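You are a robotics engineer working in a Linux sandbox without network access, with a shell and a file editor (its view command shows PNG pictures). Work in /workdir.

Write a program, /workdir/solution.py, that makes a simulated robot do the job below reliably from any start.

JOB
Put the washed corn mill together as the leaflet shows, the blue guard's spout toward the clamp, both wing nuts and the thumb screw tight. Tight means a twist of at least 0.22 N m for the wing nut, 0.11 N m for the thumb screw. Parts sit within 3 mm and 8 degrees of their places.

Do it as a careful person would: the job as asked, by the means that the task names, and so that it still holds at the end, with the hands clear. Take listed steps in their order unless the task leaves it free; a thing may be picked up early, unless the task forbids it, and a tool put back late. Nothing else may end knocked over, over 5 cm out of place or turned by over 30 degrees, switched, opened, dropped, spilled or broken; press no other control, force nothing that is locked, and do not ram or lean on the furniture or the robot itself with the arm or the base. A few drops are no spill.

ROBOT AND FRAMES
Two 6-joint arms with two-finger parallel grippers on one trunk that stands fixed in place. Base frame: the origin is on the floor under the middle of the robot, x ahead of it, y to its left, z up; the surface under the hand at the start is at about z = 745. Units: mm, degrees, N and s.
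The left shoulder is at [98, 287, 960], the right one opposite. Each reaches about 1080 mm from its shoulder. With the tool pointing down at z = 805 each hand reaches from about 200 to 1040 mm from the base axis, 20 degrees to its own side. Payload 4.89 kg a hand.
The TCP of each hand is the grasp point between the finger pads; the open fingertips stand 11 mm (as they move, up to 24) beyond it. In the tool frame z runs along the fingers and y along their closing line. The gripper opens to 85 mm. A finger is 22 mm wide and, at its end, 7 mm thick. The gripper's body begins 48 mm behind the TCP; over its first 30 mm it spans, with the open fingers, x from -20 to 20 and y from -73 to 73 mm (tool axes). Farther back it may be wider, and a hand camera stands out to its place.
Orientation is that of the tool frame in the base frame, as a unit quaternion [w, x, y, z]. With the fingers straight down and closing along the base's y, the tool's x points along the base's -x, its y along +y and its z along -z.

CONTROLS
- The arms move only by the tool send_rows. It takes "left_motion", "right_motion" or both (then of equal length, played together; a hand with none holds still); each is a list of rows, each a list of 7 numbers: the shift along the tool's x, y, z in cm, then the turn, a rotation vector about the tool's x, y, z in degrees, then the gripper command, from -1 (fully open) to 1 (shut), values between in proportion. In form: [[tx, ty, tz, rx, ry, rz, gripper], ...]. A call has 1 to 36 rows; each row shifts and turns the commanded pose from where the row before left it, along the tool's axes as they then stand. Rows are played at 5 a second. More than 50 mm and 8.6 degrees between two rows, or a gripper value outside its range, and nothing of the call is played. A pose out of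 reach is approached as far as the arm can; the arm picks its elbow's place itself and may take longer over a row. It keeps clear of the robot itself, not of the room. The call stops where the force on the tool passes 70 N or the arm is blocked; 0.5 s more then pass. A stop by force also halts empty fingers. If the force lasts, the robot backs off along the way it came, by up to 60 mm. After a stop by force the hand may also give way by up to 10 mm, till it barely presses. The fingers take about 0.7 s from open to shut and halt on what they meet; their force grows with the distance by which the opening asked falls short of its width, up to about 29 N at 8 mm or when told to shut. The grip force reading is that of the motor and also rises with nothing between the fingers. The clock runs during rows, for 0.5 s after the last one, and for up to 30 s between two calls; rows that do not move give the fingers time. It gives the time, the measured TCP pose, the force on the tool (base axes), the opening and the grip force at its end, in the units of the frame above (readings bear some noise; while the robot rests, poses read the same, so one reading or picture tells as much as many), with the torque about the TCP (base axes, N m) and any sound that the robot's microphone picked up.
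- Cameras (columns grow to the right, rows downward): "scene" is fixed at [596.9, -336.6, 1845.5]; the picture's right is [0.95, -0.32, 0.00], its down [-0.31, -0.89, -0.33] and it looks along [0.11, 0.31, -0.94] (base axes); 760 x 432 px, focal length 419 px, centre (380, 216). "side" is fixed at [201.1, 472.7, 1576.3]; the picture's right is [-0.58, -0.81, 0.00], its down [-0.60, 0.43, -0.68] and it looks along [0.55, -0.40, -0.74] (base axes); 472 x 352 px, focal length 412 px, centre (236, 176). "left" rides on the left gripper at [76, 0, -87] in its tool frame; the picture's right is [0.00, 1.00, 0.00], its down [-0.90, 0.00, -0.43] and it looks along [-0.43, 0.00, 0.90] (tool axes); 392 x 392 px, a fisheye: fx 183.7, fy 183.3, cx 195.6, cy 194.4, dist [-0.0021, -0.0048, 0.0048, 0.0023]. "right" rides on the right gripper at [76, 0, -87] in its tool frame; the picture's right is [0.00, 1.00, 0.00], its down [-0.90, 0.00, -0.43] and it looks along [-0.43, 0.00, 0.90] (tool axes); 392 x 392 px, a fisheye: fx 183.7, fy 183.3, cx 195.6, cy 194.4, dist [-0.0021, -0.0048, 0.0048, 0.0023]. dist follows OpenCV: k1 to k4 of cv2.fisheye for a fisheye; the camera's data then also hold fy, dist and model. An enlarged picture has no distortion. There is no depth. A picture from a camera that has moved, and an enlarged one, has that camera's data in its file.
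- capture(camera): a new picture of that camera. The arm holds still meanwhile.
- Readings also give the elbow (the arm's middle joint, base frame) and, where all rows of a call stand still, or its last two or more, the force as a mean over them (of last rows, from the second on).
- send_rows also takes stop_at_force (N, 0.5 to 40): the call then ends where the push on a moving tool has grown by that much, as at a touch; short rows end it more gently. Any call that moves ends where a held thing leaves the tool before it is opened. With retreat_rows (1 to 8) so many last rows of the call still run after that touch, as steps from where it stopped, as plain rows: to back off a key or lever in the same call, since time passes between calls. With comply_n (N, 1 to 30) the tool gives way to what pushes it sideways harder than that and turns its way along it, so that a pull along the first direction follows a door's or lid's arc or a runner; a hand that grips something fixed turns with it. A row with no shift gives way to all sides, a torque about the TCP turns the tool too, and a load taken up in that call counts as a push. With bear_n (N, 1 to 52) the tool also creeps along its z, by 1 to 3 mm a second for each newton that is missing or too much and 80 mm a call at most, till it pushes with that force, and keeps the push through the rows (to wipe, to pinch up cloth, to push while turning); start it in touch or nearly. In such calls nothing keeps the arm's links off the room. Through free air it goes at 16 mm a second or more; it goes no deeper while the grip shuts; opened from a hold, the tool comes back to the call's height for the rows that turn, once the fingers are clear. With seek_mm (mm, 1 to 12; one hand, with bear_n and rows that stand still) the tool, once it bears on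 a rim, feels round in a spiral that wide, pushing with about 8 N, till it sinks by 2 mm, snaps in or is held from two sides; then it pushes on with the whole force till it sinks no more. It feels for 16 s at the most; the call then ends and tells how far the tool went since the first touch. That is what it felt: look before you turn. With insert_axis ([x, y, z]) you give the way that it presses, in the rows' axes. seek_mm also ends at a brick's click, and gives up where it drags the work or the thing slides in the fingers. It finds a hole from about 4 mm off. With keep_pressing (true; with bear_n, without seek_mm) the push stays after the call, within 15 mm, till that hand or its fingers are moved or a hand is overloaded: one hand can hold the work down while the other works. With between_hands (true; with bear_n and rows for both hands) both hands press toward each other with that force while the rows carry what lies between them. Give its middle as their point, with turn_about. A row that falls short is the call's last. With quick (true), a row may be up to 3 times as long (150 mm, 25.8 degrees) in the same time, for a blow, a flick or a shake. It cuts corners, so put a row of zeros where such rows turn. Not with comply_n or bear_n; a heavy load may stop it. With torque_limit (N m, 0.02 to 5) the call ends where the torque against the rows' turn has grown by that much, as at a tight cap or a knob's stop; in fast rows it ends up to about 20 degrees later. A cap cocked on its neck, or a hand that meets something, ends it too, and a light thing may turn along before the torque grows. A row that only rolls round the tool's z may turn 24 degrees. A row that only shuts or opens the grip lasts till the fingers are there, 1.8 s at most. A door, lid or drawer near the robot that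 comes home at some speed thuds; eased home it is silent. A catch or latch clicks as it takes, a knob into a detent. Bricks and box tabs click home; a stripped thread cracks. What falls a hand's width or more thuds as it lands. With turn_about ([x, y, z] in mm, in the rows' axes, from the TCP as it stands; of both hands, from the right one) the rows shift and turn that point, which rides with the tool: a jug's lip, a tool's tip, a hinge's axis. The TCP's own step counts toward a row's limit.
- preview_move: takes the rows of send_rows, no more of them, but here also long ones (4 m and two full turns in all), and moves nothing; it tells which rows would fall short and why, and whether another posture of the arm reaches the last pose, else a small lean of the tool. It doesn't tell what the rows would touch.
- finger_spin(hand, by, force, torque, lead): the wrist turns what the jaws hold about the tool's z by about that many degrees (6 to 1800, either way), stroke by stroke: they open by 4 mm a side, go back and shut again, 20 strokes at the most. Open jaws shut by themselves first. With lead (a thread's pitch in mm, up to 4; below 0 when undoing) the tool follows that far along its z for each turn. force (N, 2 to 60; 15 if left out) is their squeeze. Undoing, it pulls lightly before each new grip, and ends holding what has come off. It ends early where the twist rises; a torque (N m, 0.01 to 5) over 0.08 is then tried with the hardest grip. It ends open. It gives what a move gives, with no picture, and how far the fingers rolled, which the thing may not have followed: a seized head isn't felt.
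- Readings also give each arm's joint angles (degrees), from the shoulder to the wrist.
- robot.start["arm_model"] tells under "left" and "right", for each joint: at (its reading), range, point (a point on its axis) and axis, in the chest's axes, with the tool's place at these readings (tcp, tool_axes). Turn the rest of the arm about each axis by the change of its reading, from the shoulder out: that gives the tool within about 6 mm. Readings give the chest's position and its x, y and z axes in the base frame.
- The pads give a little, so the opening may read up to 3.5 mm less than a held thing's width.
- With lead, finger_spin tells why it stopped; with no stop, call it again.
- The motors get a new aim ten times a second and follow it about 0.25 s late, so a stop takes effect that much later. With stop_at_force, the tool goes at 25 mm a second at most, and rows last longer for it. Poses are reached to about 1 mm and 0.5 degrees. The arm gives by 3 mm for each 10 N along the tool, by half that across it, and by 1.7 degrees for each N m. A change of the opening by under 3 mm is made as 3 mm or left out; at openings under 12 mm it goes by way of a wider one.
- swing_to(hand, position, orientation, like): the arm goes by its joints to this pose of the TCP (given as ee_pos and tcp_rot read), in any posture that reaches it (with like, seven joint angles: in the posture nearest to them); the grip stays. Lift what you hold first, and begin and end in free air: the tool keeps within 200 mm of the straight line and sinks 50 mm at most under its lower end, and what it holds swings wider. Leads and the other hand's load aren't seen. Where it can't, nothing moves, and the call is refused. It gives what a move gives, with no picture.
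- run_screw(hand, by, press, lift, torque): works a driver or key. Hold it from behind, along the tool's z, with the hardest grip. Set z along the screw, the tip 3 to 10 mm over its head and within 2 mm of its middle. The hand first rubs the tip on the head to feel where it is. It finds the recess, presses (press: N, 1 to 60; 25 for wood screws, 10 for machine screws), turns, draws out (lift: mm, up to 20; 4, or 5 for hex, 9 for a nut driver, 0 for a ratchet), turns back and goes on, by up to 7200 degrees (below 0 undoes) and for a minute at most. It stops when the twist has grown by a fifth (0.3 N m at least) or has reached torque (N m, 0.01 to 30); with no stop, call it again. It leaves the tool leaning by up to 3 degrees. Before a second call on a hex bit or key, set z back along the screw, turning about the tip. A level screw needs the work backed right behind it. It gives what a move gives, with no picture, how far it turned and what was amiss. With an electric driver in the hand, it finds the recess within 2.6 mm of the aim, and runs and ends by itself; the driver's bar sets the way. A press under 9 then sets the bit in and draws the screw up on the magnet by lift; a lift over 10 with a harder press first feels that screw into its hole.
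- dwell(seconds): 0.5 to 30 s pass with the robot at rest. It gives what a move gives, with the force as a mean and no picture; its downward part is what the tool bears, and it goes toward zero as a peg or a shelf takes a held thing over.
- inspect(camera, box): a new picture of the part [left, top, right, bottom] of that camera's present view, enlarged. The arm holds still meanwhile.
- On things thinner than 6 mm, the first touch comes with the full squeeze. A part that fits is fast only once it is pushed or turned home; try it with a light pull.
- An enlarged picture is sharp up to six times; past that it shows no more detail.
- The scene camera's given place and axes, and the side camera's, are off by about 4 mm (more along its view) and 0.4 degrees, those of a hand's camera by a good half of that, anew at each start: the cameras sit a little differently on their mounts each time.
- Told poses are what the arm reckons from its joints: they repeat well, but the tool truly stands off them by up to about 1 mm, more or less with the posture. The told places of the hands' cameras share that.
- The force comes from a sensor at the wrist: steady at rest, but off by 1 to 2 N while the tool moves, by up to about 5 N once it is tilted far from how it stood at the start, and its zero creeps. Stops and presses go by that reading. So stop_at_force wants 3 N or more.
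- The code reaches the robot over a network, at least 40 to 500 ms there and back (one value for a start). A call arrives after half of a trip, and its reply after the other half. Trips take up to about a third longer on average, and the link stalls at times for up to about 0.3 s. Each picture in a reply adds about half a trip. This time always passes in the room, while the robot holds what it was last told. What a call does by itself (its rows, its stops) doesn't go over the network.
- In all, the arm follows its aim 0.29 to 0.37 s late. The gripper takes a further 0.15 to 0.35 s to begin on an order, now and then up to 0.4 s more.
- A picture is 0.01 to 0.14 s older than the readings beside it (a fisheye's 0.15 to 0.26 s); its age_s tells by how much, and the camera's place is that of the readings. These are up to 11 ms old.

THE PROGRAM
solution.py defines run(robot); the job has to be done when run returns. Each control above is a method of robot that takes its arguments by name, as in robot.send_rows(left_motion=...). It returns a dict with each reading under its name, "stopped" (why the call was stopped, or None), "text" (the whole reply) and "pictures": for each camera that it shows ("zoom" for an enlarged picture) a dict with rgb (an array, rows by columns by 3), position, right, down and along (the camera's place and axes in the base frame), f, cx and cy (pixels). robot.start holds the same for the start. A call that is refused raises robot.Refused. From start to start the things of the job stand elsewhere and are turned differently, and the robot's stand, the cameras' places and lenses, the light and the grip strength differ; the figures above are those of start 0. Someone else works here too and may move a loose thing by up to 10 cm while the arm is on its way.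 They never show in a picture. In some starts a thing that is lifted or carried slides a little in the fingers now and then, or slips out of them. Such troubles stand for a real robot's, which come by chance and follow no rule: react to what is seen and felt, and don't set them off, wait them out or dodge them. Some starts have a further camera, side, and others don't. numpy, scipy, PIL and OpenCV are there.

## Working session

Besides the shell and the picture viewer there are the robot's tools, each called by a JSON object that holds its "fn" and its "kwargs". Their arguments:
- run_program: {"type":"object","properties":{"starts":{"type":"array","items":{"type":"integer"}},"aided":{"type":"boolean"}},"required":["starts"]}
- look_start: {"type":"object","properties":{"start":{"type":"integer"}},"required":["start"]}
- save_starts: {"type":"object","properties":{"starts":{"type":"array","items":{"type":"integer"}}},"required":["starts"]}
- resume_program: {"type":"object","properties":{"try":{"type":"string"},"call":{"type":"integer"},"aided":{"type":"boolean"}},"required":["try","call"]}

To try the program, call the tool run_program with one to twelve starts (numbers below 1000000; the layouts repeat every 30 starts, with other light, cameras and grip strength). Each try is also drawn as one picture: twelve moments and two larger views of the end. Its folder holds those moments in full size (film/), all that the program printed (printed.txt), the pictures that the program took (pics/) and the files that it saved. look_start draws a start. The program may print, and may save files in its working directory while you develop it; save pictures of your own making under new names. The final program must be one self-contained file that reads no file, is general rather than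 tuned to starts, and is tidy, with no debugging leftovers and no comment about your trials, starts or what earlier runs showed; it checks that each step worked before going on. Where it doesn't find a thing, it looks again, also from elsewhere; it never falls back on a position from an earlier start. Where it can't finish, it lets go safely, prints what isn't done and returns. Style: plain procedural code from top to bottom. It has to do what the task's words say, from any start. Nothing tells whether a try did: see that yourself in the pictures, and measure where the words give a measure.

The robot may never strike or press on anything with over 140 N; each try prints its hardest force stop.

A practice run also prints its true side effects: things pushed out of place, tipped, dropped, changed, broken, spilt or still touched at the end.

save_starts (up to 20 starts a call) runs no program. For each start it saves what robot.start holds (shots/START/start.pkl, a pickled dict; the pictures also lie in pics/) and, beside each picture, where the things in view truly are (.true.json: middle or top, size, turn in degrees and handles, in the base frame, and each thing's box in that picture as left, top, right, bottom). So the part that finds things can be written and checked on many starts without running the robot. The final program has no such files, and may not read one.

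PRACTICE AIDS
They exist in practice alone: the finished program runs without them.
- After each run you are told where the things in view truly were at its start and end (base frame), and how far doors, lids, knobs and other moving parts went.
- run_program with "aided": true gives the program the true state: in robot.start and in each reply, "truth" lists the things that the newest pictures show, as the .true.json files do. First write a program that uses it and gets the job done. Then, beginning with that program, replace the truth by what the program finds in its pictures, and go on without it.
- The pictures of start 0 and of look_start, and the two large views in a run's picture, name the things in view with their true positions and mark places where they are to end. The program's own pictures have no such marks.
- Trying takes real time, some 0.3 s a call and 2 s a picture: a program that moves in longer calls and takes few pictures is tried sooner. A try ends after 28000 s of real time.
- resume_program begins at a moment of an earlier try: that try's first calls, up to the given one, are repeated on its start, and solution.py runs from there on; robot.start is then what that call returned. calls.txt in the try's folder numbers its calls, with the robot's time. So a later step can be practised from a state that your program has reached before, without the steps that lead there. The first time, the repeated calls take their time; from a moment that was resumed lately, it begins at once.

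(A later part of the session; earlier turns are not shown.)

```bash
cd /workdir; cat src/10_geom.py src/20_parts.py
```

```text
from itertools import islice, product

import cv2
import numpy as np
from scipy import ndimage
from scipy.spatial import KDTree
from scipy.spatial.distance import cdist
from scipy.spatial.transform import Rotation

STATE = {}

# ---------------------------------------------------------------- poses

X, Y, Z = np.eye(3)


def unit(v):
    return v / np.maximum(np.linalg.norm(v, axis=-1, keepdims=True), 1e-9)


def pose(at=(0, 0, 0), rot=np.eye(3)):
    """4x4 poses from places and rotation matrices (single or stacked)."""
    at, rot = np.asarray(at, float), np.asarray(rot, float)
    T = np.zeros(np.broadcast_shapes(at.shape[:-1], rot.shape[:-2]) + (4, 4))
    T[..., :3, :3], T[..., :3, 3], T[..., 3, 3] = rot, at, 1
    return T


def shift(x=0.0, y=0.0, z=0.0):
    return pose((x, y, z))


def spin(vector):
    """Pose that turns by a rotation vector in radians."""
    vector = np.asarray(vector, float)
    rot = Rotation.from_rotvec(vector.reshape(-1, 3)).as_matrix()
    return pose(rot=rot.reshape(vector.shape[:-1] + (3, 3)))


def turn(axis, degrees):
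    return spin(np.radians(np.asarray(degrees, float))[..., None] * axis)


def inv(T):
    back = np.swapaxes(T[..., :3, :3], -1, -2)
    return pose(-(back @ T[..., :3, 3:])[..., 0], back)


def carry(T, points):
    """Points moved by a pose, or by each of a stack of poses."""
    points = np.asarray(points, float)
    place = T[..., None, :3, 3] if points.ndim > 1 else T[..., :3, 3]
    return points @ np.swapaxes(T[..., :3, :3], -1, -2) + place


def about(point, T):
    """The turn T, made about a point."""
    return pose(point) @ T @ pose(-np.asarray(point))


def swing(a, b):
    """The smallest turn that takes direction a to direction b."""
    axis = np.cross(a, b)
    if np.linalg.norm(axis) < 1e-6:
        axis = np.cross(a, X if abs(a[0]) < 0.9 else Y)
    return spin(unit(axis) * np.arccos(np.clip(unit(a) @ unit(b), -1, 1)))


def angle(a, b):
    return np.degrees(np.arccos(np.clip(np.sum(unit(a) * unit(b), -1), -1, 1)))


def heading(v):
    return np.degrees(np.arctan2(v[..., 1], v[..., 0]))


def wrap(degrees, period=360):
    return (degrees + period / 2) % period - period / 2


def rotvec(T):
    return Rotation.from_matrix(T[..., :3, :3]).as_rotvec()


# ---------------------------------------------------------------- solids


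def lathe(profile, frame=np.eye(4)):
    """Rings of a turned solid. A profile point is (radius, z) or (half flats, z, sides)."""
    a = np.radians(np.arange(48) * 7.5)
    rings = []
    for r, z, *sides in profile:
        if sides:
            r = r / np.cos(wrap(a, 2 * np.pi / sides[0]))
        rings.append(np.stack([r * np.cos(a), r * np.sin(a), np.full(48, float(z))], 1))
    return carry(frame, np.array(rings))


def rod(r, z0, z1, frame=np.eye(4), bore=0.0):
    return lathe([(bore, z0), (r, z0), (r, z1), (bore, z1)], frame)


def slab(outline, z0, z1, frame=np.eye(4)):
    """Rings of a convex outline drawn out from z0 to z1."""
    outline = np.array(outline, float)
    middle = np.broadcast_to(outline.mean(0), outline.shape)
    rings = [np.c_[xy, np.full(len(xy), float(z))]
             for xy, z in ((middle, z0), (outline, z0), (outline, z1), (middle, z1))]
    return carry(frame, np.array(rings))


def box(x0, x1, y0, y1, z0, z1, frame=np.eye(4)):
    return slab([(x0, y0), (x1, y0), (x1, y1), (x0, y1)], z0, z1, frame)


def coil(r, wire, z0, z1, turns, start=0.0):
    """Rings of a wire wound round the z axis."""
    t = np.linspace(0, 1, int(abs(turns) * 24) + 1)
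    a, b = np.radians(start + 360 * turns * t)[:, None], np.radians(np.arange(18) * 20)
    size = np.where((t > 0) & (t < 1), wire, 0)[:, None]
    radius = r + size * np.cos(b)
    return np.stack([radius * np.cos(a), radius * np.sin(a),
                     (z0 + (z1 - z0) * t)[:, None] + size * np.sin(b)], -1)


def thin(points, cell):
    """One point of each occupied cell of a grid."""
    key = np.floor(points / cell).astype(np.int64) @ [1, 4096, 4096 ** 2]
    return points[np.unique(key, return_index=True)[1]]


def skin_of(solids, step):
    """Points on the surfaces of solids, about a step apart."""
    points = []
    for rings in solids:
        for a, b in zip(rings, np.roll(rings, -1, 0)):
            a2, b2 = np.roll(a, -1, 0), np.roll(b, -1, 0)
            n = [int(np.linalg.norm(d, axis=-1).max() / step * 1.3) + 2
                 for d in (b - a, np.r_[a2 - a, b2 - b])]
            u = np.linspace(0, 1, n[0])[:, None, None, None]
            v = np.linspace(0, 1, n[1])[:, None, None]
            points.append(((a + (a2 - a) * v) * (1 - u) + (b + (b2 - b) * v) * u).reshape(-1, 3))
    return thin(np.concatenate(points), step)


def make_model(solids, step):
    """Surface points, and points along all mesh edges with the normals to both sides."""
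    edges = []
    for v in solids:
        up, on = np.roll(v, -1, 0), np.roll(v, -1, 1)
        area = np.cross(on - up, np.roll(up, -1, 1) - v)
        area *= np.sign(np.sum(area * (v - v.mean((0, 1)))))
        normal = unit(area) * (np.linalg.norm(area, axis=-1, keepdims=True) > 1e-6)
        edges += [np.stack([v, end, normal, np.roll(normal, 1, k)], -2).reshape(-1, 4, 3)
                  for k, end in ((0, on), (1, up))]
    a, b, n1, n2 = np.concatenate(edges).transpose(1, 0, 2)
    bend = angle(n1, n2)
    real = (bend > 2) & (np.linalg.norm(n1, axis=1) * np.linalg.norm(n2, axis=1) > 0.5)
    length = np.linalg.norm(b - a, axis=1) * real
    total = np.cumsum(length)
    s = np.arange(0.6 * step, total[-1], 1.2 * step)
    k = np.searchsorted(total, s)
    skin = skin_of(solids, 0.7 * step)
    middle = (skin.min(0) + skin.max(0)) / 2
    return dict(at=b[k] + unit(a - b)[k] * (total[k] - s)[:, None], along=unit(b - a)[k],
                n1=n1[k], n2=n2[k], sharp=bend[k] > 28, step=step, middle=middle,
                radius=np.linalg.norm(skin - middle, axis=1).max(),
                skin=skin, hull=thin(skin, 1.4), rough=thin(skin, 6))
# ---------------------------------------------------------------- the parts (mm; z is up as fitted)

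UPRIGHT, ALONG_X, ON_EDGE = np.eye(4), turn(Y, 90), turn(X, 90)
STUDS = (78.0, -78.0)
ANY_WAY = None


def body_solids():
    """The barrel's axis is z, the hopper socket points along x and the clamp the other way."""
    half = [(34 * np.cos(a), 34 * np.sin(a)) for a in np.linspace(-1.153, 1.153, 18)]
    half += [(11, 83.6), (9.5, 87.1), (6, 88.6), (-6, 88.6), (-9.5, 87.1), (-11, 83.6)]
    level = shift(z=55) @ ALONG_X
    return [lathe([(0, 0), (24, 0), (24, 5.7), (15.5, 9.7), (15.5, 22), (21.5, 27), (21.5, 77), (0, 77)]),
            slab(half + [(-x, -y) for x, y in half], 77, 85),
            lathe([(15.8, 55), (19, 84), (19, 85, 6), (19, 89, 6), (15.8, 89)]),
            rod(18.9, 20, 57.8, level, 13.7),
            lathe([(0, -20), (13, -20), (13, -63.5), (18, -81.5), (0, -81.5)], level),
            box(-91.2, -81.5, -34, 34, 0, 80.5), box(-140.8, -91.2, -13, 13, 0, 11),
            box(-140.8, -131.6, -13, 13, 11, 68.4),
            lathe([(0, -154), (4, -154), (4, -111), (11, -111), (11, -108), (0, -108)], level),
            rod(2.5, -26, 26, shift(-149.5, 0, 55) @ ON_EDGE),
            *[lathe([(0, 85), (3.9, 85), (3.9, 143), (2.9, 144), (0, 144)], shift(y=y)) for y in STUDS]]


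def auger_solids():
    return [lathe([(0, 0), (4.9, 0), (5.9, 2), (5.9, 24.7), (13.9, 24.7), (13.9, 27.7), (9, 27.7),
                   (9, 82.8), (6, 83.8), (6, 91.4), (5.7, 91.4, 4), (5.7, 107.3, 4), (5.5, 107.3),
                   (5.5, 131), (4, 134), (0, 134)]),
            coil(11.2, 3.6, 29.7, 81.3, 3.61)]


def ring_burr_solids():
    return [lathe([(19.5, 0, 6), (27, 0), (27, 8.4), (19.5, 8.4, 6)]),
            *[box(23, 27, -0.75, 0.75, 7, 8.9, turn(Z, a)) for a in range(0, 360, 10)]]


def yoke_solids():
    under, over = [(67, 0), (28.5, 0), (20.4, 35.9), (10, 38.4)], [(67, 7.1), (35.4, 7.1), (25.4, 45.7), (10, 48.9)]
    bar = [[(a, -7.6, b), (a, 7.6, b), (c, 7.6, d), (c, -7.6, d)] for (a, b), (c, d) in zip(under, over)]
    bar = np.array([[(67, 0, 0)] * 4, *bar, [(10, 0, 38.4)] * 4], float)
    return [rod(11.7, 36.9, 50.5, bore=3.9), *[carry(turn(Z, a), bar) for a in (90, -90)],
            *[rod(11.85, 0, 9.3, shift(y=y), 4.4) for y in STUDS]]


def wing_nut_solids():
    wing = [(7.5, 2.3), (14.1, 4.1), (19.8, 15.2), (18, 20.2), (12, 20.7), (7.5, 10.8)]
    return [rod(8.5, 0, 10.1, bore=4.2), *[slab(wing, -1.75, 1.75, turn(Z, a) @ ON_EDGE) for a in (0, 180)]]


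def thumb_screw_solids():
    head = [(3.5, 23.6), (15.6, 32.9), (15.6, 41.7), (14.1, 44.6), (11.4, 46.3)]
    return [lathe([(0, 0), (2.7, 0), (3.7, 1), (3.7, 18.5), (8, 18.5), (8, 23.6), (0, 23.6)]),
            slab(head + [(-x, z) for x, z in head[::-1]], -2.15, 2.15, ON_EDGE)]


def hopper_solids():
    return [lathe([(12.2, 0), (12.4, 0), (13.4, 2), (13.4, 25.6), (17.9, 25.6), (17.9, 45), (43.2, 95.7),
                   (41.1, 95.7), (14.9, 45)])]


def pinch(z, width, depths, headings=ANY_WAY, slope=0, x=0, cost=0):
    """A place to pinch a part: the width there, how far the tips may reach past it, and the closing line."""
    return (x, 0, z), width, depths, headings, slope, cost


def kind(solids, step, colour, fold, lies, pinches, rests=(UPRIGHT,), two_sided=False, mistakes=()):
    """A kind of part.

    fold: how many turns about z fit alike (24 for a round part). lies: the attitudes in which it may be
    found. rests: those in which it may be set down. mistakes: turns that hardly change its looks."""
    return dict(model=make_model(solids, step), colour=colour, fold=fold, lies=lies, pinches=pinches,
                rests=rests, two_sided=two_sided, mistakes=mistakes)


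def tipped(*degrees, axis=X):
    return list(turn(axis, degrees))


KINDS = {
    "body": kind(body_solids(), 1.0, "steel", 1, [UPRIGHT], [pinch(55, 26, (14, 10), (90,), x=-56)]),
    "hopper": kind(hopper_solids(), 1.0, "blue", 24, tipped(90, 72, 180), [pinch(36.5, 35.8, (12, 8))],
                   turn(X, 72) @ turn(Z, np.arange(8) * 45)),
    "yoke": kind(yoke_solids(), 1.0, "steel", 2, tipped(0, 90, axis=Y),
                 [pinch(44, 23.4, (6, 3), (0,)), pinch(44, 26.5, (8,), (0,), 22, cost=3),
                  pinch(43.7, 13.6, (9, 6), (0,), 90, cost=2)], tipped(0, 22, -22, axis=Y)),
    "auger": kind(auger_solids(), 0.8, "steel", 24, [UPRIGHT, *ALONG_X @ turn(Z, np.arange(3) * 120)],
                  [pinch(100, 11.4, (9, 6, 4), (0, 90)), pinch(100, 13, (9, 6, 4), cost=1.5)],
                  ALONG_X @ turn(Z, np.arange(4) * 90), mistakes=tipped(60, 120, 180, 240, 300, axis=Z)),
    "guard": kind([rod(30.35, 0, 21.6, bore=28.3), box(-51.9, -30.5, -11.75, 11.75, 0, 18.5)], 0.6, "blue", 1,
                  [UPRIGHT], [pinch(11, 60.7, (7, 4), (60, 75, 90, 105, 120)),
                              pinch(10, 23.5, (6, 3), (90,), x=-42, cost=2)], mistakes=tipped(180)),
    "hub burr": kind([lathe([(6.5, 0.85, 4), (27, 0.85), (27, 5.9), (13, 10), (12.95, 19), (6.5, 19, 4)])], 0.6,
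                     "steel", 4, tipped(0, 180), [pinch(14.5, 26, (3.5, 2)), pinch(3.5, 54, (8, 5, 2), cost=3)]),
    "ring burr": kind(ring_burr_solids(), 0.6, "steel", 6, [UPRIGHT], [pinch(4.5, 47, (3, 2), (0, 60, 120))],
                      mistakes=tipped(180)),
    "thumb screw": kind(thumb_screw_solids(), 0.6, "steel", 2, tipped(0, 106, 76),
                        [pinch(37, 4.3, (8, 4), (90,)), pinch(37, 31.2, (4, 2.5, 1.5), (0,), cost=1)],
                        tipped(104, -104)),
    "wing nut": kind(wing_nut_solids(), 0.6, "steel", 2, tipped(0, 90, 120),
                     [pinch(5, 17, (3, 2), (90,)), pinch(5, 17, (3, 2), (72, 108), cost=1),
                      pinch(15, 39.6, (6, 2), (0,), cost=2)], tipped(0, 32, -32)),
    "cup": kind([lathe([(0, 7), (6.1, 7), (6.1, 0), (12.45, 0), (12.45, 11.3), (7.5, 12.4), (0, 13)])], 0.6,
                "steel", 24, tipped(0, 90, 180), [pinch(5.5, 25, (6, 3.5, 2))], tipped(0, 90)),
    "thrust ring": kind([rod(13.7, 0, 5.9, bore=6.1)], 0.6, "brass", 24, tipped(0, 90),
                        [pinch(3, 27.4, (6, 2, 1, 0))], two_sided=True),
    "sleeve": kind([rod(8.9, 0.3, 29.7, bore=4.4)], 0.6, "brass", 24, tipped(0, 90),
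                   [pinch(15, 18, (6, 3, 0))], two_sided=True),
    "spring": kind([lathe([(8.4, 1.8), (9.4, 0.8), (9.9, 0.8), (10.9, 1.8), (10.9, 11.8), (9.9, 12.8), (9.4, 12.8),
                           (8.4, 11.8)])], 0.6, "green", 24, tipped(0, 90), [pinch(7, 22, (5, 3))], two_sided=True),
    "washer": kind([rod(11, 0.4, 3.5, bore=4.4)], 0.6, "red", 24, [UPRIGHT, shift(z=10)],
                   [pinch(2, 22, (5, 1.2, 0.6))], two_sided=True),
}
PAIRS = ("wing nut", "sleeve", "washer")


def step(part, mate, seat, focus, radius, lead, drop=0):
    """A step of the leaflet: a part goes to its seat, a pose in the frame of its mate.

    focus, radius: the piece of the mate by which the part is aimed. lead: how far before its seat
    the part is clear of all else. drop: how far before its seat it is let go."""
    return dict(part=part, mate=mate, seat=seat, focus=focus, radius=radius, lead=lead, drop=drop)


STEPS = [step("auger", "body", shift(z=3), (0, 0, 87), 40, 88, 7),
         step("ring burr", "body", shift(z=85), (0, 0, 87), 40, 54),
         step("hub burr", "auger", shift(z=90.5), (0, 0, 112), 28, 44),
         step("guard", "body", shift(z=85), (0, 0, 87), 50, 54),
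         step("thrust ring", "auger", shift(z=110), (0, 0, 122), 20, 25),
         step("spring", "auger", shift(z=116), (0, 0, 125), 18, 19),
         step("cup", "auger", shift(z=129.5), (0, 0, 130), 15, 5),
         *[step("sleeve", "body", shift(0, y, 85), (0, y, 130), 22, 60, 20) for y in STUDS],
         step("yoke", "body", shift(z=115), (0, 0, 130), 90, 30),
         *[step("washer", "body", shift(0, y, 124.5), (0, y, 134), 18, 20, 6) for y in STUDS],
         *[step("wing nut", "body", shift(0, y, 137), (0, y, 136), 18, 7) for y in STUDS],
         step("thumb screw", "yoke", shift(z=40), (0, 0, 44), 25, 10.5),
         step("hopper", "body", shift(33, 0, 55) @ ALONG_X, (57, 0, 55), 30, 25)]

# home: height in the body when tight. tips: where the finger tips hold. wide: their opening between strokes.
THREADS = {"wing nut": dict(home=128.5, tips=4.5, width=17, wide=48, twist=0.33),
           "thumb screw": dict(home=148, tips=34, width=4.3, wide=42, twist=0.19)}
PITCH = 1.25

# Colours as log(red / green) and log(blue / green), less those of the mat.
PALETTE = {"mat": (0, 0), "wood": (-0.21, -0.22), "steel": (-0.33, 0.04), "blue": (-0.33, 0.4),
           "brass": (-0.14, -0.55), "green": (-0.6, -0.24), "red": (0.17, -0.02)}

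PAD = make_model([slab([(11, -37.5), *[(7 + 4 * np.cos(a), 4 * np.sin(a) - 4) for a in np.radians(np.arange(5) * 22.5)],
                        *[(-7 - 4 * np.sin(a), 4 * np.cos(a) - 4) for a in np.radians(np.arange(5) * 22.5)],
                        (-11, -37.5)], -6.8, 0, ON_EDGE)], 0.6)

# The bench's frame lies in the middle of the mat's top, x away from the robot.
MAT_HALF, MAT_THICK = np.array([150, 430]), 9
TABLE_TOP = 745
SCREW_STAND = shift(100, -280, 14)
MAT = make_model([box(-150, 150, -430, 430, -MAT_THICK, 0)], 6)
FIXTURES = make_model([lathe([(7, 0), (20, 0, 4), (20, 24, 4), (7, 24)], shift(100, -210)),
                       lathe([(4.5, -14), (15, -14, 4), (15, 0, 4), (4.5, 0)], SCREW_STAND),
                       *[rod(3.5, 0, 14, shift(-110, y)) for y in (330, 390)],
                       *[rod(6.5, 0, 10, shift(-110, y)) for y in (210, 270)],
                       box(-106, -64, -210, -202, 0, 29), box(-106, -98, -210, -202, 29, 39),
                       box(-72, -64, -210, -202, 29, 39), box(-122, -110, -290, -280, 0, 10),
                       box(-60, -48, -290, -280, 0, 10)], 1.0)
TRAY = make_model([box(20, 335, -720, -462, -MAT_THICK, 75)], 6)
LEAFLET = make_model([box(0, 3, -210, 210, 0, 297, turn(Y, 29.5))], 4)
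```

```bash
cd /workdir; cat src/30_fit.py src/40_arm.py
```

```text
# ---------------------------------------------------------------- fitting models to pictures


def camera_of(view):
    """Pose of a picture's camera, with the mount's measured correction."""
    return view["told"] @ STATE["mount"][view["camera"]]


def edge_distances(tone):
    """For eight directions across an edge: each pixel's distance to the nearest such edge."""
    gx, gy = (cv2.Sobel(tone, cv2.CV_32F, *order) for order in ((1, 0), (0, 1)))
    edges = cv2.Canny((gx * 250).astype(np.int16), (gy * 250).astype(np.int16), 50, 90, L2gradient=True) > 0
    across = np.degrees(np.arctan2(2 * (gx * gy).sum(-1), (gx * gx - gy * gy).sum(-1))) / 2
    return np.dstack([cv2.distanceTransform(1 - np.uint8(edges & (abs(wrap(across - a, 180)) < 20)), cv2.DIST_L2, 3)
                      for a in np.arange(8) * 22.5])


def make_view(picture, camera):
    rot = np.array([picture["right"], picture["down"], picture["along"]], float).T
    told = pose(picture["position"], Rotation.from_matrix(rot).as_matrix())
    tone = cv2.GaussianBlur(np.log(picture["rgb"].astype(np.float32) + 25), (0, 0), 0.8)
    return dict(camera=camera, told=told, f=picture["f"], c=np.array([picture["cx"], picture["cy"]]) - 0.5,
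                rgb=picture["rgb"], tone=tone, distances=edge_distances(tone), cover=np.zeros((0, 3)), fingers=None)


def project(view, points):
    local = carry(inv(camera_of(view)), points)
    return local[..., :2] / np.maximum(local[..., 2:], 1) * view["f"] + view["c"]


def in_picture(view, pixels, margin=3):
    rows, columns = (np.array(view["rgb"].shape[:2]) - 1) / 2
    return (abs(pixels[..., 0] - columns) < columns - margin) & (abs(pixels[..., 1] - rows) < rows - margin)


def values_at(image, pixels, *layer):
    column, row = (np.clip(pixels[..., k] + 0.5, 0, image.shape[1 - k] - 1).astype(int) for k in (0, 1))
    return image[(row, column, *layer)]


def unhidden(points, blockers, eye, target, cell):
    """Which points the eye sees past the blockers (surface points less than a cell apart)."""
    frame = inv(pose(eye) @ swing(Z, target - eye))
    scale = np.linalg.norm(target - eye) / cell
    p, b = carry(frame, points), carry(frame, blockers)
    b = b[b[:, 2] > 5]
    spot = p[:, :2] / p[:, 2:] * scale
    low = spot.min(0) - 2
    spot = (spot - low).astype(int)
    cells = np.floor(b[:, :2] / b[:, 2:] * scale - low).astype(int)
    depth = np.full(np.minimum(spot.max(0) + 3, 1500), 1e6, np.float32)
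    inside = np.all((cells >= 0) & (cells < depth.shape), 1)
    np.minimum.at(depth, tuple(cells[inside].T), b[inside, 2].astype(np.float32))
    depth = cv2.dilate(depth, np.ones((3, 3)))
    return p[:, 2] < depth[tuple(np.minimum(spot, np.array(depth.shape) - 1).T)] + 1.2 * cell


def past_fingers(points, eye, tool, width):
    """Which points the eye sees past the fingers and palm of a hand."""
    half = hand_boxes(width)[:5]
    low = np.concatenate([half[:, 0:6:2], half[:, [0, 3, 4]] * [1, -1, 1]])
    high = np.concatenate([half[:, 1:6:2], half[:, [1, 2, 5]] * [1, -1, 1]])
    start = carry(inv(tool), eye)
    ray = (carry(inv(tool), points) - start)[:, None] + 1e-9
    a, b = (low - start) / ray, (high - start) / ray
    enter, leave = np.minimum(a, b).max(-1), np.maximum(a, b).min(-1)
    return ~np.any((enter < leave) & (enter < 1) & (leave > 0), 1)


def outline(model, eye):
    """Indices of the model's edge points that an eye at this place in its frame sees."""
    ray = eye - model["at"]
    front1, front2 = (np.einsum("ij,ij->i", ray, model[n]) > 0 for n in ("n1", "n2"))
    k = np.flatnonzero(np.where(model["sharp"], front1 | front2, front1 != front2))
    k = k[np.abs(np.sum(unit(ray[k]) * model["along"][k], 1)) < 0.94]
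    return k[unhidden(model["at"][k], model["skin"], eye, model["middle"], model["step"])]


def seen_edges(model, T, view):
    """The part's edge points that fall in a picture and that nothing known covers."""
    eye = camera_of(view)[:3, 3]
    k = outline(model, carry(inv(T), eye))
    k = k[in_picture(view, project(view, carry(T, model["at"][k])))]
    if len(k) and view["fingers"]:
        k = k[past_fingers(carry(T, model["at"][k]), eye, *view["fingers"])]
    if len(k) and len(view["cover"]):
        k = k[unhidden(carry(T, model["at"][k]), view["cover"], eye, carry(T, model["middle"]), 2.0)]
    return k


def edge_offsets(model, T, view, k, reach):
    """For each edge point: how far (mm) the best picture edge lies to its side, and how clear it is."""
    points = carry(T, model["at"][k])
    ray = points - camera_of(view)[:3, 3]
    along = model["along"][k] @ T[:3, :3].T
    side = unit(np.cross(along, ray))
    pixel = project(view, points)
    tangent = unit(project(view, points + 0.1 * along) - pixel)
    normal = tangent[:, ::-1] * [-1, 1]
    gain = np.sum((project(view, points + 0.1 * side) - pixel) * normal, 1) / 0.1
    n = int(np.clip(2 * reach * np.median(np.abs(gain)), 3, 40)) + 2
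    steps = np.arange(-n, n + 1)
    grid = pixel[:, None] + steps[:, None] * normal[:, None]
    lines = [cv2.remap(view["tone"], (grid + d * tangent[:, None]).astype(np.float32), None,
                       cv2.INTER_LINEAR, borderMode=cv2.BORDER_REPLICATE) for d in (-2.5, 0, 2.5)]
    line = sum(lines) / 3
    slope = np.linalg.norm(line[:, 2:] - line[:, :-2], axis=-1)
    slant = np.linalg.norm(lines[2] - lines[0], axis=-1)[:, 2:-2] * 0.4
    before, here, after = slope[:, :-2], slope[:, 1:-1], slope[:, 2:]
    clear = np.clip((here - 1.5 * slant - 0.03) / 0.09, 0, 1) * ((here >= before) & (here > after))
    exact = steps[2:-2] + np.clip(0.5 * (before - after) / np.minimum(before - 2 * here + after, -1e-6), -1, 1)
    offset = exact / gain[:, None]
    spread = np.maximum(reach, 1.0 / np.abs(gain))[:, None]
    merit = clear * np.exp(-0.5 * (offset / spread) ** 2)
    best = np.arange(len(k)), np.argmax(merit * (1 + np.minimum(here, 0.5)), 1)
    return points, side, offset[best], merit[best]


def agreement(model, T, views, reach=0.3):
    """Length (mm) of the part's edges that the pictures confirm, and its share of those in view."""
    found = total = 0
    for view in views:
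        k = seen_edges(model, T, view)
        if len(k):
            found += edge_offsets(model, T, view, k, reach)[3].sum()
            total += len(k)
    return found * 1.2 * model["step"], found / max(total, 1)


def robust_step(J, gap, weight, reach):
    """Weighted least squares that pays little heed to gaps which don't fit the rest."""
    w = weight
    for _ in range(4):
        move = np.linalg.solve(J.T @ (J * w[:, None]) + 0.05 * np.eye(J.shape[1]), J.T @ (w * gap))
        w = weight / (1 + ((gap - J @ move) / (0.5 * reach)) ** 2)
    return move


def refine(model, T, views, reaches=(2, 1.4, 1, 0.7, 0.5, 0.4, 0.3), free=np.eye(6)):
    """Moves a part till its edges lie on those of the pictures.

    free: columns are the allowed motions (shift, then turn about its middle) in base axes."""
    for round_, reach in enumerate(reaches):
        if round_ % 3 == 0:
            seen = [seen_edges(model, T, view) for view in views]
        middle = carry(T, model["middle"])
        rows, gaps, weights = [np.zeros((0, 6))], [[]], [[]]
        for view, k in zip(views, seen):
            if len(k):
                points, side, offset, merit = edge_offsets(model, T, view, k, reach)
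                rows.append(np.c_[side, np.cross(points - middle, side) / model["radius"]])
                gaps.append(offset)
                weights.append(merit ** 0.5)
        move = free @ robust_step(np.concatenate(rows) @ free, np.concatenate(gaps), np.concatenate(weights), reach)
        T = pose(move[:3]) @ about(middle, spin(move[3:] / model["radius"])) @ T
    return T


def closeness(model, k, T, poses, view, spread):
    """How near (0 to 1) the edge points k come to a picture's edges, at each of some poses much like T."""
    at, along = model["at"][k], model["along"][k]
    scale = view["f"] / np.linalg.norm(carry(T, model["middle"]) - camera_of(view)[:3, 3])
    way = np.round(heading(project(view, carry(T, at + along)) - project(view, carry(T, at))) / 22.5 + 4).astype(int)
    pixels = project(view, carry(poses, at))
    gaps = values_at(view["distances"], pixels, way % 8) / (spread * scale)
    return np.where(in_picture(view, pixels), np.exp(-gaps), 0.3).mean(-1)


def jiggle(model, T, views, size):
    """Draws a pose that is about size mm off toward the pictures' edges, by random trials that close in."""
    chance = np.random.default_rng(0)
    for spread in np.geomspace(size, 0.9, 7):
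        moves = chance.normal(size=(250, 6)) * spread * np.repeat([0.6, 1 / model["radius"]], 3)
        poses, scores = T @ about_middle(model, moves), np.zeros(len(moves))
        for view in views:
            k = seen_edges(model, T, view)
            if len(k):
                scores += closeness(model, k[::len(k) // 80 + 1], T, poses, view, spread)
        T = T @ about_middle(model, moves[np.argsort(-scores)[:8]].mean(0))
    return T


def about_middle(model, moves):
    return about(model["middle"], pose(moves[..., :3]) @ spin(moves[..., 3:]))
# ---------------------------------------------------------------- the arms

HANDS = {"left": 1, "right": -1}
DOWN = pose(rot=np.diag([-1.0, 1.0, -1.0]))
UPPER_ARM, FOREARM, SIDE_STEP, WRIST_LINK, TOOL_LENGTH = 425, 392, 134, 100, 242
OPEN, SHUT = 85.2, 0.6


def shoulder(hand):
    return np.array([60.0, 420 * HANDS[hand], 960])


def nearer_hand(point):
    return "left" if point[1] > 0 else "right"


def joints(hand, T):
    """Pan, lift, elbow, and the tool's pitch, lean and roll (degrees) for tool poses."""
    wrist = T[..., :3, 3] - TOOL_LENGTH * T[..., :3, 2] - shoulder(hand)
    out = np.sqrt(np.maximum(wrist[..., 0] ** 2 + wrist[..., 1] ** 2 - SIDE_STEP ** 2, 1))
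    pan = np.arctan2(wrist[..., 1], wrist[..., 0]) + HANDS[hand] * np.arctan2(SIDE_STEP, out)
    M = spin(-pan[..., None] * Z) @ T @ DOWN
    pitch = np.arctan2(M[..., 0, 2], M[..., 2, 2])
    r, z = out - WRIST_LINK * np.cos(pitch), wrist[..., 2] + WRIST_LINK * np.sin(pitch)
    elbow = np.arccos(np.clip((r * r + z * z - UPPER_ARM ** 2 - FOREARM ** 2) / (2 * UPPER_ARM * FOREARM), -1, 1))
    lift = np.arctan2(r, z) - np.arctan2(FOREARM * np.sin(elbow), UPPER_ARM + FOREARM * np.cos(elbow))
    lean, roll = -np.arcsin(np.clip(M[..., 1, 2], -1, 1)), np.arctan2(M[..., 1, 0], M[..., 1, 1])
    return np.degrees(np.stack([pan, lift, elbow, pitch, lean, roll], -1))


def slack(hand, T):
    """Degrees left to the nearest joint limit or singular posture; below 0 a pose is out of reach."""
    _, lift, elbow, pitch, lean, roll = np.moveaxis(joints(hand, T), -1, 0)
    return np.min([elbow - 15, 150 - elbow, 166 - abs(roll), 68 - abs(lean), lift + elbow - pitch + 55,
                   255 - lift - elbow + pitch], 0)


def arm_at(hand, q):
    """Tool pose for joint angles, and points along the forearm and wrist."""
    pan, (lift, elbow, pitch) = turn(Z, q[0]), np.radians(q[1:4])
    upper = UPPER_ARM * np.array([np.sin(lift), 0, np.cos(lift)])
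    fore = FOREARM * np.array([np.sin(lift + elbow), 0, np.cos(lift + elbow)])
    inner = upper + fore - HANDS[hand] * SIDE_STEP * Y
    wrist = inner + WRIST_LINK * np.array([np.cos(pitch), 0, -np.sin(pitch)])
    links = shoulder(hand) + carry(pan, [upper + fore / 3, upper + fore * 2 / 3, upper + fore, inner, wrist])
    return pose(links[-1]) @ pan @ turn(Y, q[3]) @ turn(X, q[4]) @ turn(Z, q[5]) @ DOWN @ shift(z=TOOL_LENGTH), links


def tool_of(hand):
    w, x, y, z = STATE["now"][hand + "_tcp_rot"]
    return pose(STATE["now"][hand + "_ee_pos"], Rotation.from_quat([x, y, z, w]).as_matrix())


def opening_of(hand):
    return STATE["now"][hand + "_opening"]


def finger_tip(width):
    """How far the finger tips stand beyond the TCP at an opening."""
    return np.sqrt(57.15 ** 2 - (width / 2 - 5) ** 2) - 32.85


# ---------------------------------------------------------------- keeping clear of things


def hand_boxes(width):
    """The half of the gripper with y > 0, in the tool frame: x, y and z ranges, and a safety margin."""
    y, tip = width / 2, finger_tip(width)
    return np.array([(-11, 11, y, y + 7, tip - 38, tip, 0), (-7.5, 7.5, y + 7, y + 13, tip - 46, tip - 7, 0.5),
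                     (-19.5, 19.5, y / 2 + 3, y + 13, -60, tip - 39, 1), (-13.5, 13.5, y, y + 31, -70, tip - 43, 2),
                     (-20, 20, 0, 42, -100, -48, 1), (-14, 14, 0, 67, -105, -62, 3),
                     (-54, 38, 0, 15, -125, -82, 4), (-38, 38, 0, 38, -TOOL_LENGTH, -99, 4),
                     (38, 99, 0, 15, -127, -82, 5)], float)


def floor_under(points):
    """Height of the mat, or else of the table, under points."""
    local = carry(inv(STATE["bench"]), points)
    on_mat = np.all(np.abs(local[..., :2]) < MAT_HALF + 1, -1)
    return STATE["bench"][2, 3] - MAT_THICK * ~on_mat


def placed(thing, density):
    return carry(thing["pose"], thing["model"][density])


def obstacles(skip=(), near=None):
    """Points on all that stands on the bench, set closely round the place near."""
    things = [t for t in STATE["furniture"] + STATE["things"]
              if t["pose"] is not None and not t["hand"] and not any(t is s for s in skip)]
    points = [placed(t, "rough") for t in things]
    if near is not None:
        fine = np.concatenate([placed(t, "hull") for t in things])
        points.append(fine[np.linalg.norm(fine - near, axis=1) < 48])
    return np.concatenate(points)


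def headroom(T, width):
    """Least height (mm) of the hand over the bench."""
    boxes = hand_boxes(width)
    corners = np.where(np.indices((2, 2, 2)).reshape(3, 8, 1).T, boxes[:, None, 1:6:2], boxes[:, None, 0:6:2])
    corners = carry(T, np.concatenate([corners, corners * [1, -1, 1]], 1))
    return np.min(corners[..., 2] - floor_under(corners) - boxes[:, 6:])


def clearance(hand, T, width, points):
    """Least gap (mm), up to 20, between the points and the hand or its wrist."""
    boxes = hand_boxes(width)
    low, high, margin = boxes[:, 0:6:2], boxes[:, 1:6:2], boxes[:, 6]
    links = arm_at(hand, joints(hand, T))[1]
    gaps = [np.min(links[:, 2] - floor_under(links)) - 70, cdist(links, points).min() - 70]
    local = (points - T[:3, 3]) @ T[:3, :3]
    local = local[np.einsum("ij,ij->i", local, local) < 290 ** 2].T.copy()
    local[1] = np.abs(local[1])
    local = local[:, np.all((local > low.min(0)[:, None] - 25) & (local < high.max(0)[:, None] + 25), 0)]
    for a, b, m in zip(low[..., None], high[..., None], margin):
        gaps.append(np.maximum(a - local, local - b).max(0).min(initial=25) - m)
    return min(gaps)


def room(hand, T, points):
    """Least gap to bench and points of the hand as it now is, with what it holds, at a pose."""
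    gap, thing = min(headroom(T, opening_of(hand)), clearance(hand, T, opening_of(hand), points)), held_by(hand)
    if thing is None:
        return gap
    load = carry(T @ thing["grip"], thing["model"]["rough"])
    near = points[np.all((points > load.min(0) - 25) & (points < load.max(0) + 25), 1)]
    return min(gap, np.min(load[:, 2] - floor_under(load)), cdist(load, near).min(initial=25) - 3)


def held_by(hand):
    return next((t for t in STATE["things"] if t["hand"] == hand), None)


# ---------------------------------------------------------------- moving


def note(reply):
    """Keeps a reply's readings. What is held rides with its hand; what slipped out lies somewhere below."""
    STATE["now"] = reply
    for thing in STATE["things"]:
        if thing["hand"]:
            thing["pose"] = tool_of(thing["hand"]) @ thing["grip"]
            if opening_of(thing["hand"]) < SHUT:
                lose(thing)
    return reply


def lose(thing):
    points = placed(thing, "rough")
    thing.update(hand=None, pose=shift(z=np.max(floor_under(points) - points[:, 2])) @ thing["pose"])


def play(hand, poses, **options):
    """Runs the commanded pose through poses, one row each; tells whether it got to the end."""
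    for k in range(0, len(poses), 36):
        way = np.array([STATE["aim"][hand], *poses[k:k + 36]])
        steps = inv(way[:-1]) @ way[1:]
        rows = np.c_[steps[:, :3, 3] / 10, np.degrees(rotvec(steps)), np.full(len(steps), STATE["grip"][hand])]
        reply = note(STATE["robot"].send_rows(**{hand + "_motion": rows.round(5).tolist()}, **options))
        STATE["aim"][hand] = tool_of(hand) if reply["stopped"] else way[-1]
        if reply["stopped"]:
            rest(hand, 3)
            return False
    return True


def trim(hand):
    """In free air, draws the reckoned commanded pose toward the measured one, whose joints stick a little."""
    aim, tool = STATE["aim"][hand], tool_of(hand)
    off = tool[:3, 3] - aim[:3, 3]
    STATE["aim"][hand] = pose(off * (0.3 if np.linalg.norm(off) < 1.2 else 0.9)) @ aim @ spin(0.6 * rotvec(inv(aim) @ tool))


def rest(hand, rows=2, **options):
    return note(STATE["robot"].send_rows(**{hand + "_motion": [[0] * 6 + [STATE["grip"][hand]]] * rows}, **options))


def set_fingers(hand, width):
    grip = float(np.clip(1 - width / OPEN * 2, -1, 1))
    if grip != STATE["grip"][hand]:
        STATE["grip"][hand] = grip
        rest(hand, 1)


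def straight(A, B, step=45.0):
    """Poses on the straight way from A to B, no more than a row apart."""
    way, turning = B[:3, 3] - A[:3, 3], rotvec(inv(A) @ B)
    n = int(max(np.linalg.norm(way) / step, np.degrees(np.linalg.norm(turning)) / 8)) + 1
    share = np.arange(1, n + 1)[:, None] / n
    return list(pose(share * way) @ A @ spin(share * turning))


def by_joints(hand, A, B):
    """Poses on the way from A to B that turns all joints evenly, no more than a row apart."""
    a, b = joints(hand, A), joints(hand, B)
    fine = np.array([arm_at(hand, a + (b - a) * s)[0] for s in np.linspace(0, 1, 13)])
    steps = inv(fine[:-1]) @ fine[1:]
    rows = np.maximum(np.linalg.norm(steps[:, :3, 3], axis=1) / 45, np.degrees(np.linalg.norm(rotvec(steps), axis=1)) / 8)
    n = int(12 * rows.max()) + 1
    return [arm_at(hand, a + (b - a) * k / n)[0] for k in range(1, n + 1)]


def glide(hand, goal, step=45.0, **options):
    return play(hand, straight(STATE["aim"][hand], goal, step), **options)


def raised(hand, T, height):
    """The pose lifted to a height, and drawn toward the shoulder as far as its reach needs."""
    T = shift(z=max(height - T[2, 3], 0)) @ T
    inward = unit((shoulder(hand) - T[:3, 3]) * [1, 1, 0])
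    tries = pose(np.arange(0, 300, 10)[:, None] * inward) @ T
    return tries[np.argmax(slack(hand, tries) > 0)]


def route(hand, goal):
    """The lowest clear way to a goal, or None."""
    start, points = STATE["aim"][hand], obstacles()
    ends = [(T[:3, 3], room(hand, T, points)) for T in (start, goal)]

    def clear(T, margin):
        needed = min(margin, *[gap - 2.5 + 0.05 * np.linalg.norm(T[:3, 3] - at) for at, gap in ends])
        return room(hand, T, points) > needed

    for margin, rise in product((10, 3), (0, 30, 60, 100, 150, 200, 260, 330, 420)):
        height = min(start[2, 3], goal[2, 3]) + rise
        up, over = raised(hand, start, height), raised(hand, goal, height)
        way = [start, *straight(start, up), *by_joints(hand, up, over), *straight(over, goal)]
        way = [B for A, B in zip(way, way[1:]) if not np.allclose(A, B, atol=0.01)] or [goal]
        checks = [T for A, B in zip([start] + way, way) for T in straight(A, B, 15)]
        if slack(hand, np.array(checks)).min() > -3 and all(clear(T, margin) for T in checks):
            return way
    return None


def travel(hand, goal):
    """Takes the hand to a goal by a clear way, with the other hand out of the way."""
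    park("right" if hand == "left" else "left")
    way = route(hand, goal)
    STATE["parked"].discard(hand)
    if way is None or not play(hand, way + [goal]):
        return False
    trim(hand)
    return True


def park(hand):
    if hand not in STATE["parked"]:
        way = route(hand, pose((480, 560 * HANDS[hand], 1020)) @ DOWN)
        if way is not None and play(hand, way):
            STATE["parked"].add(hand)
```

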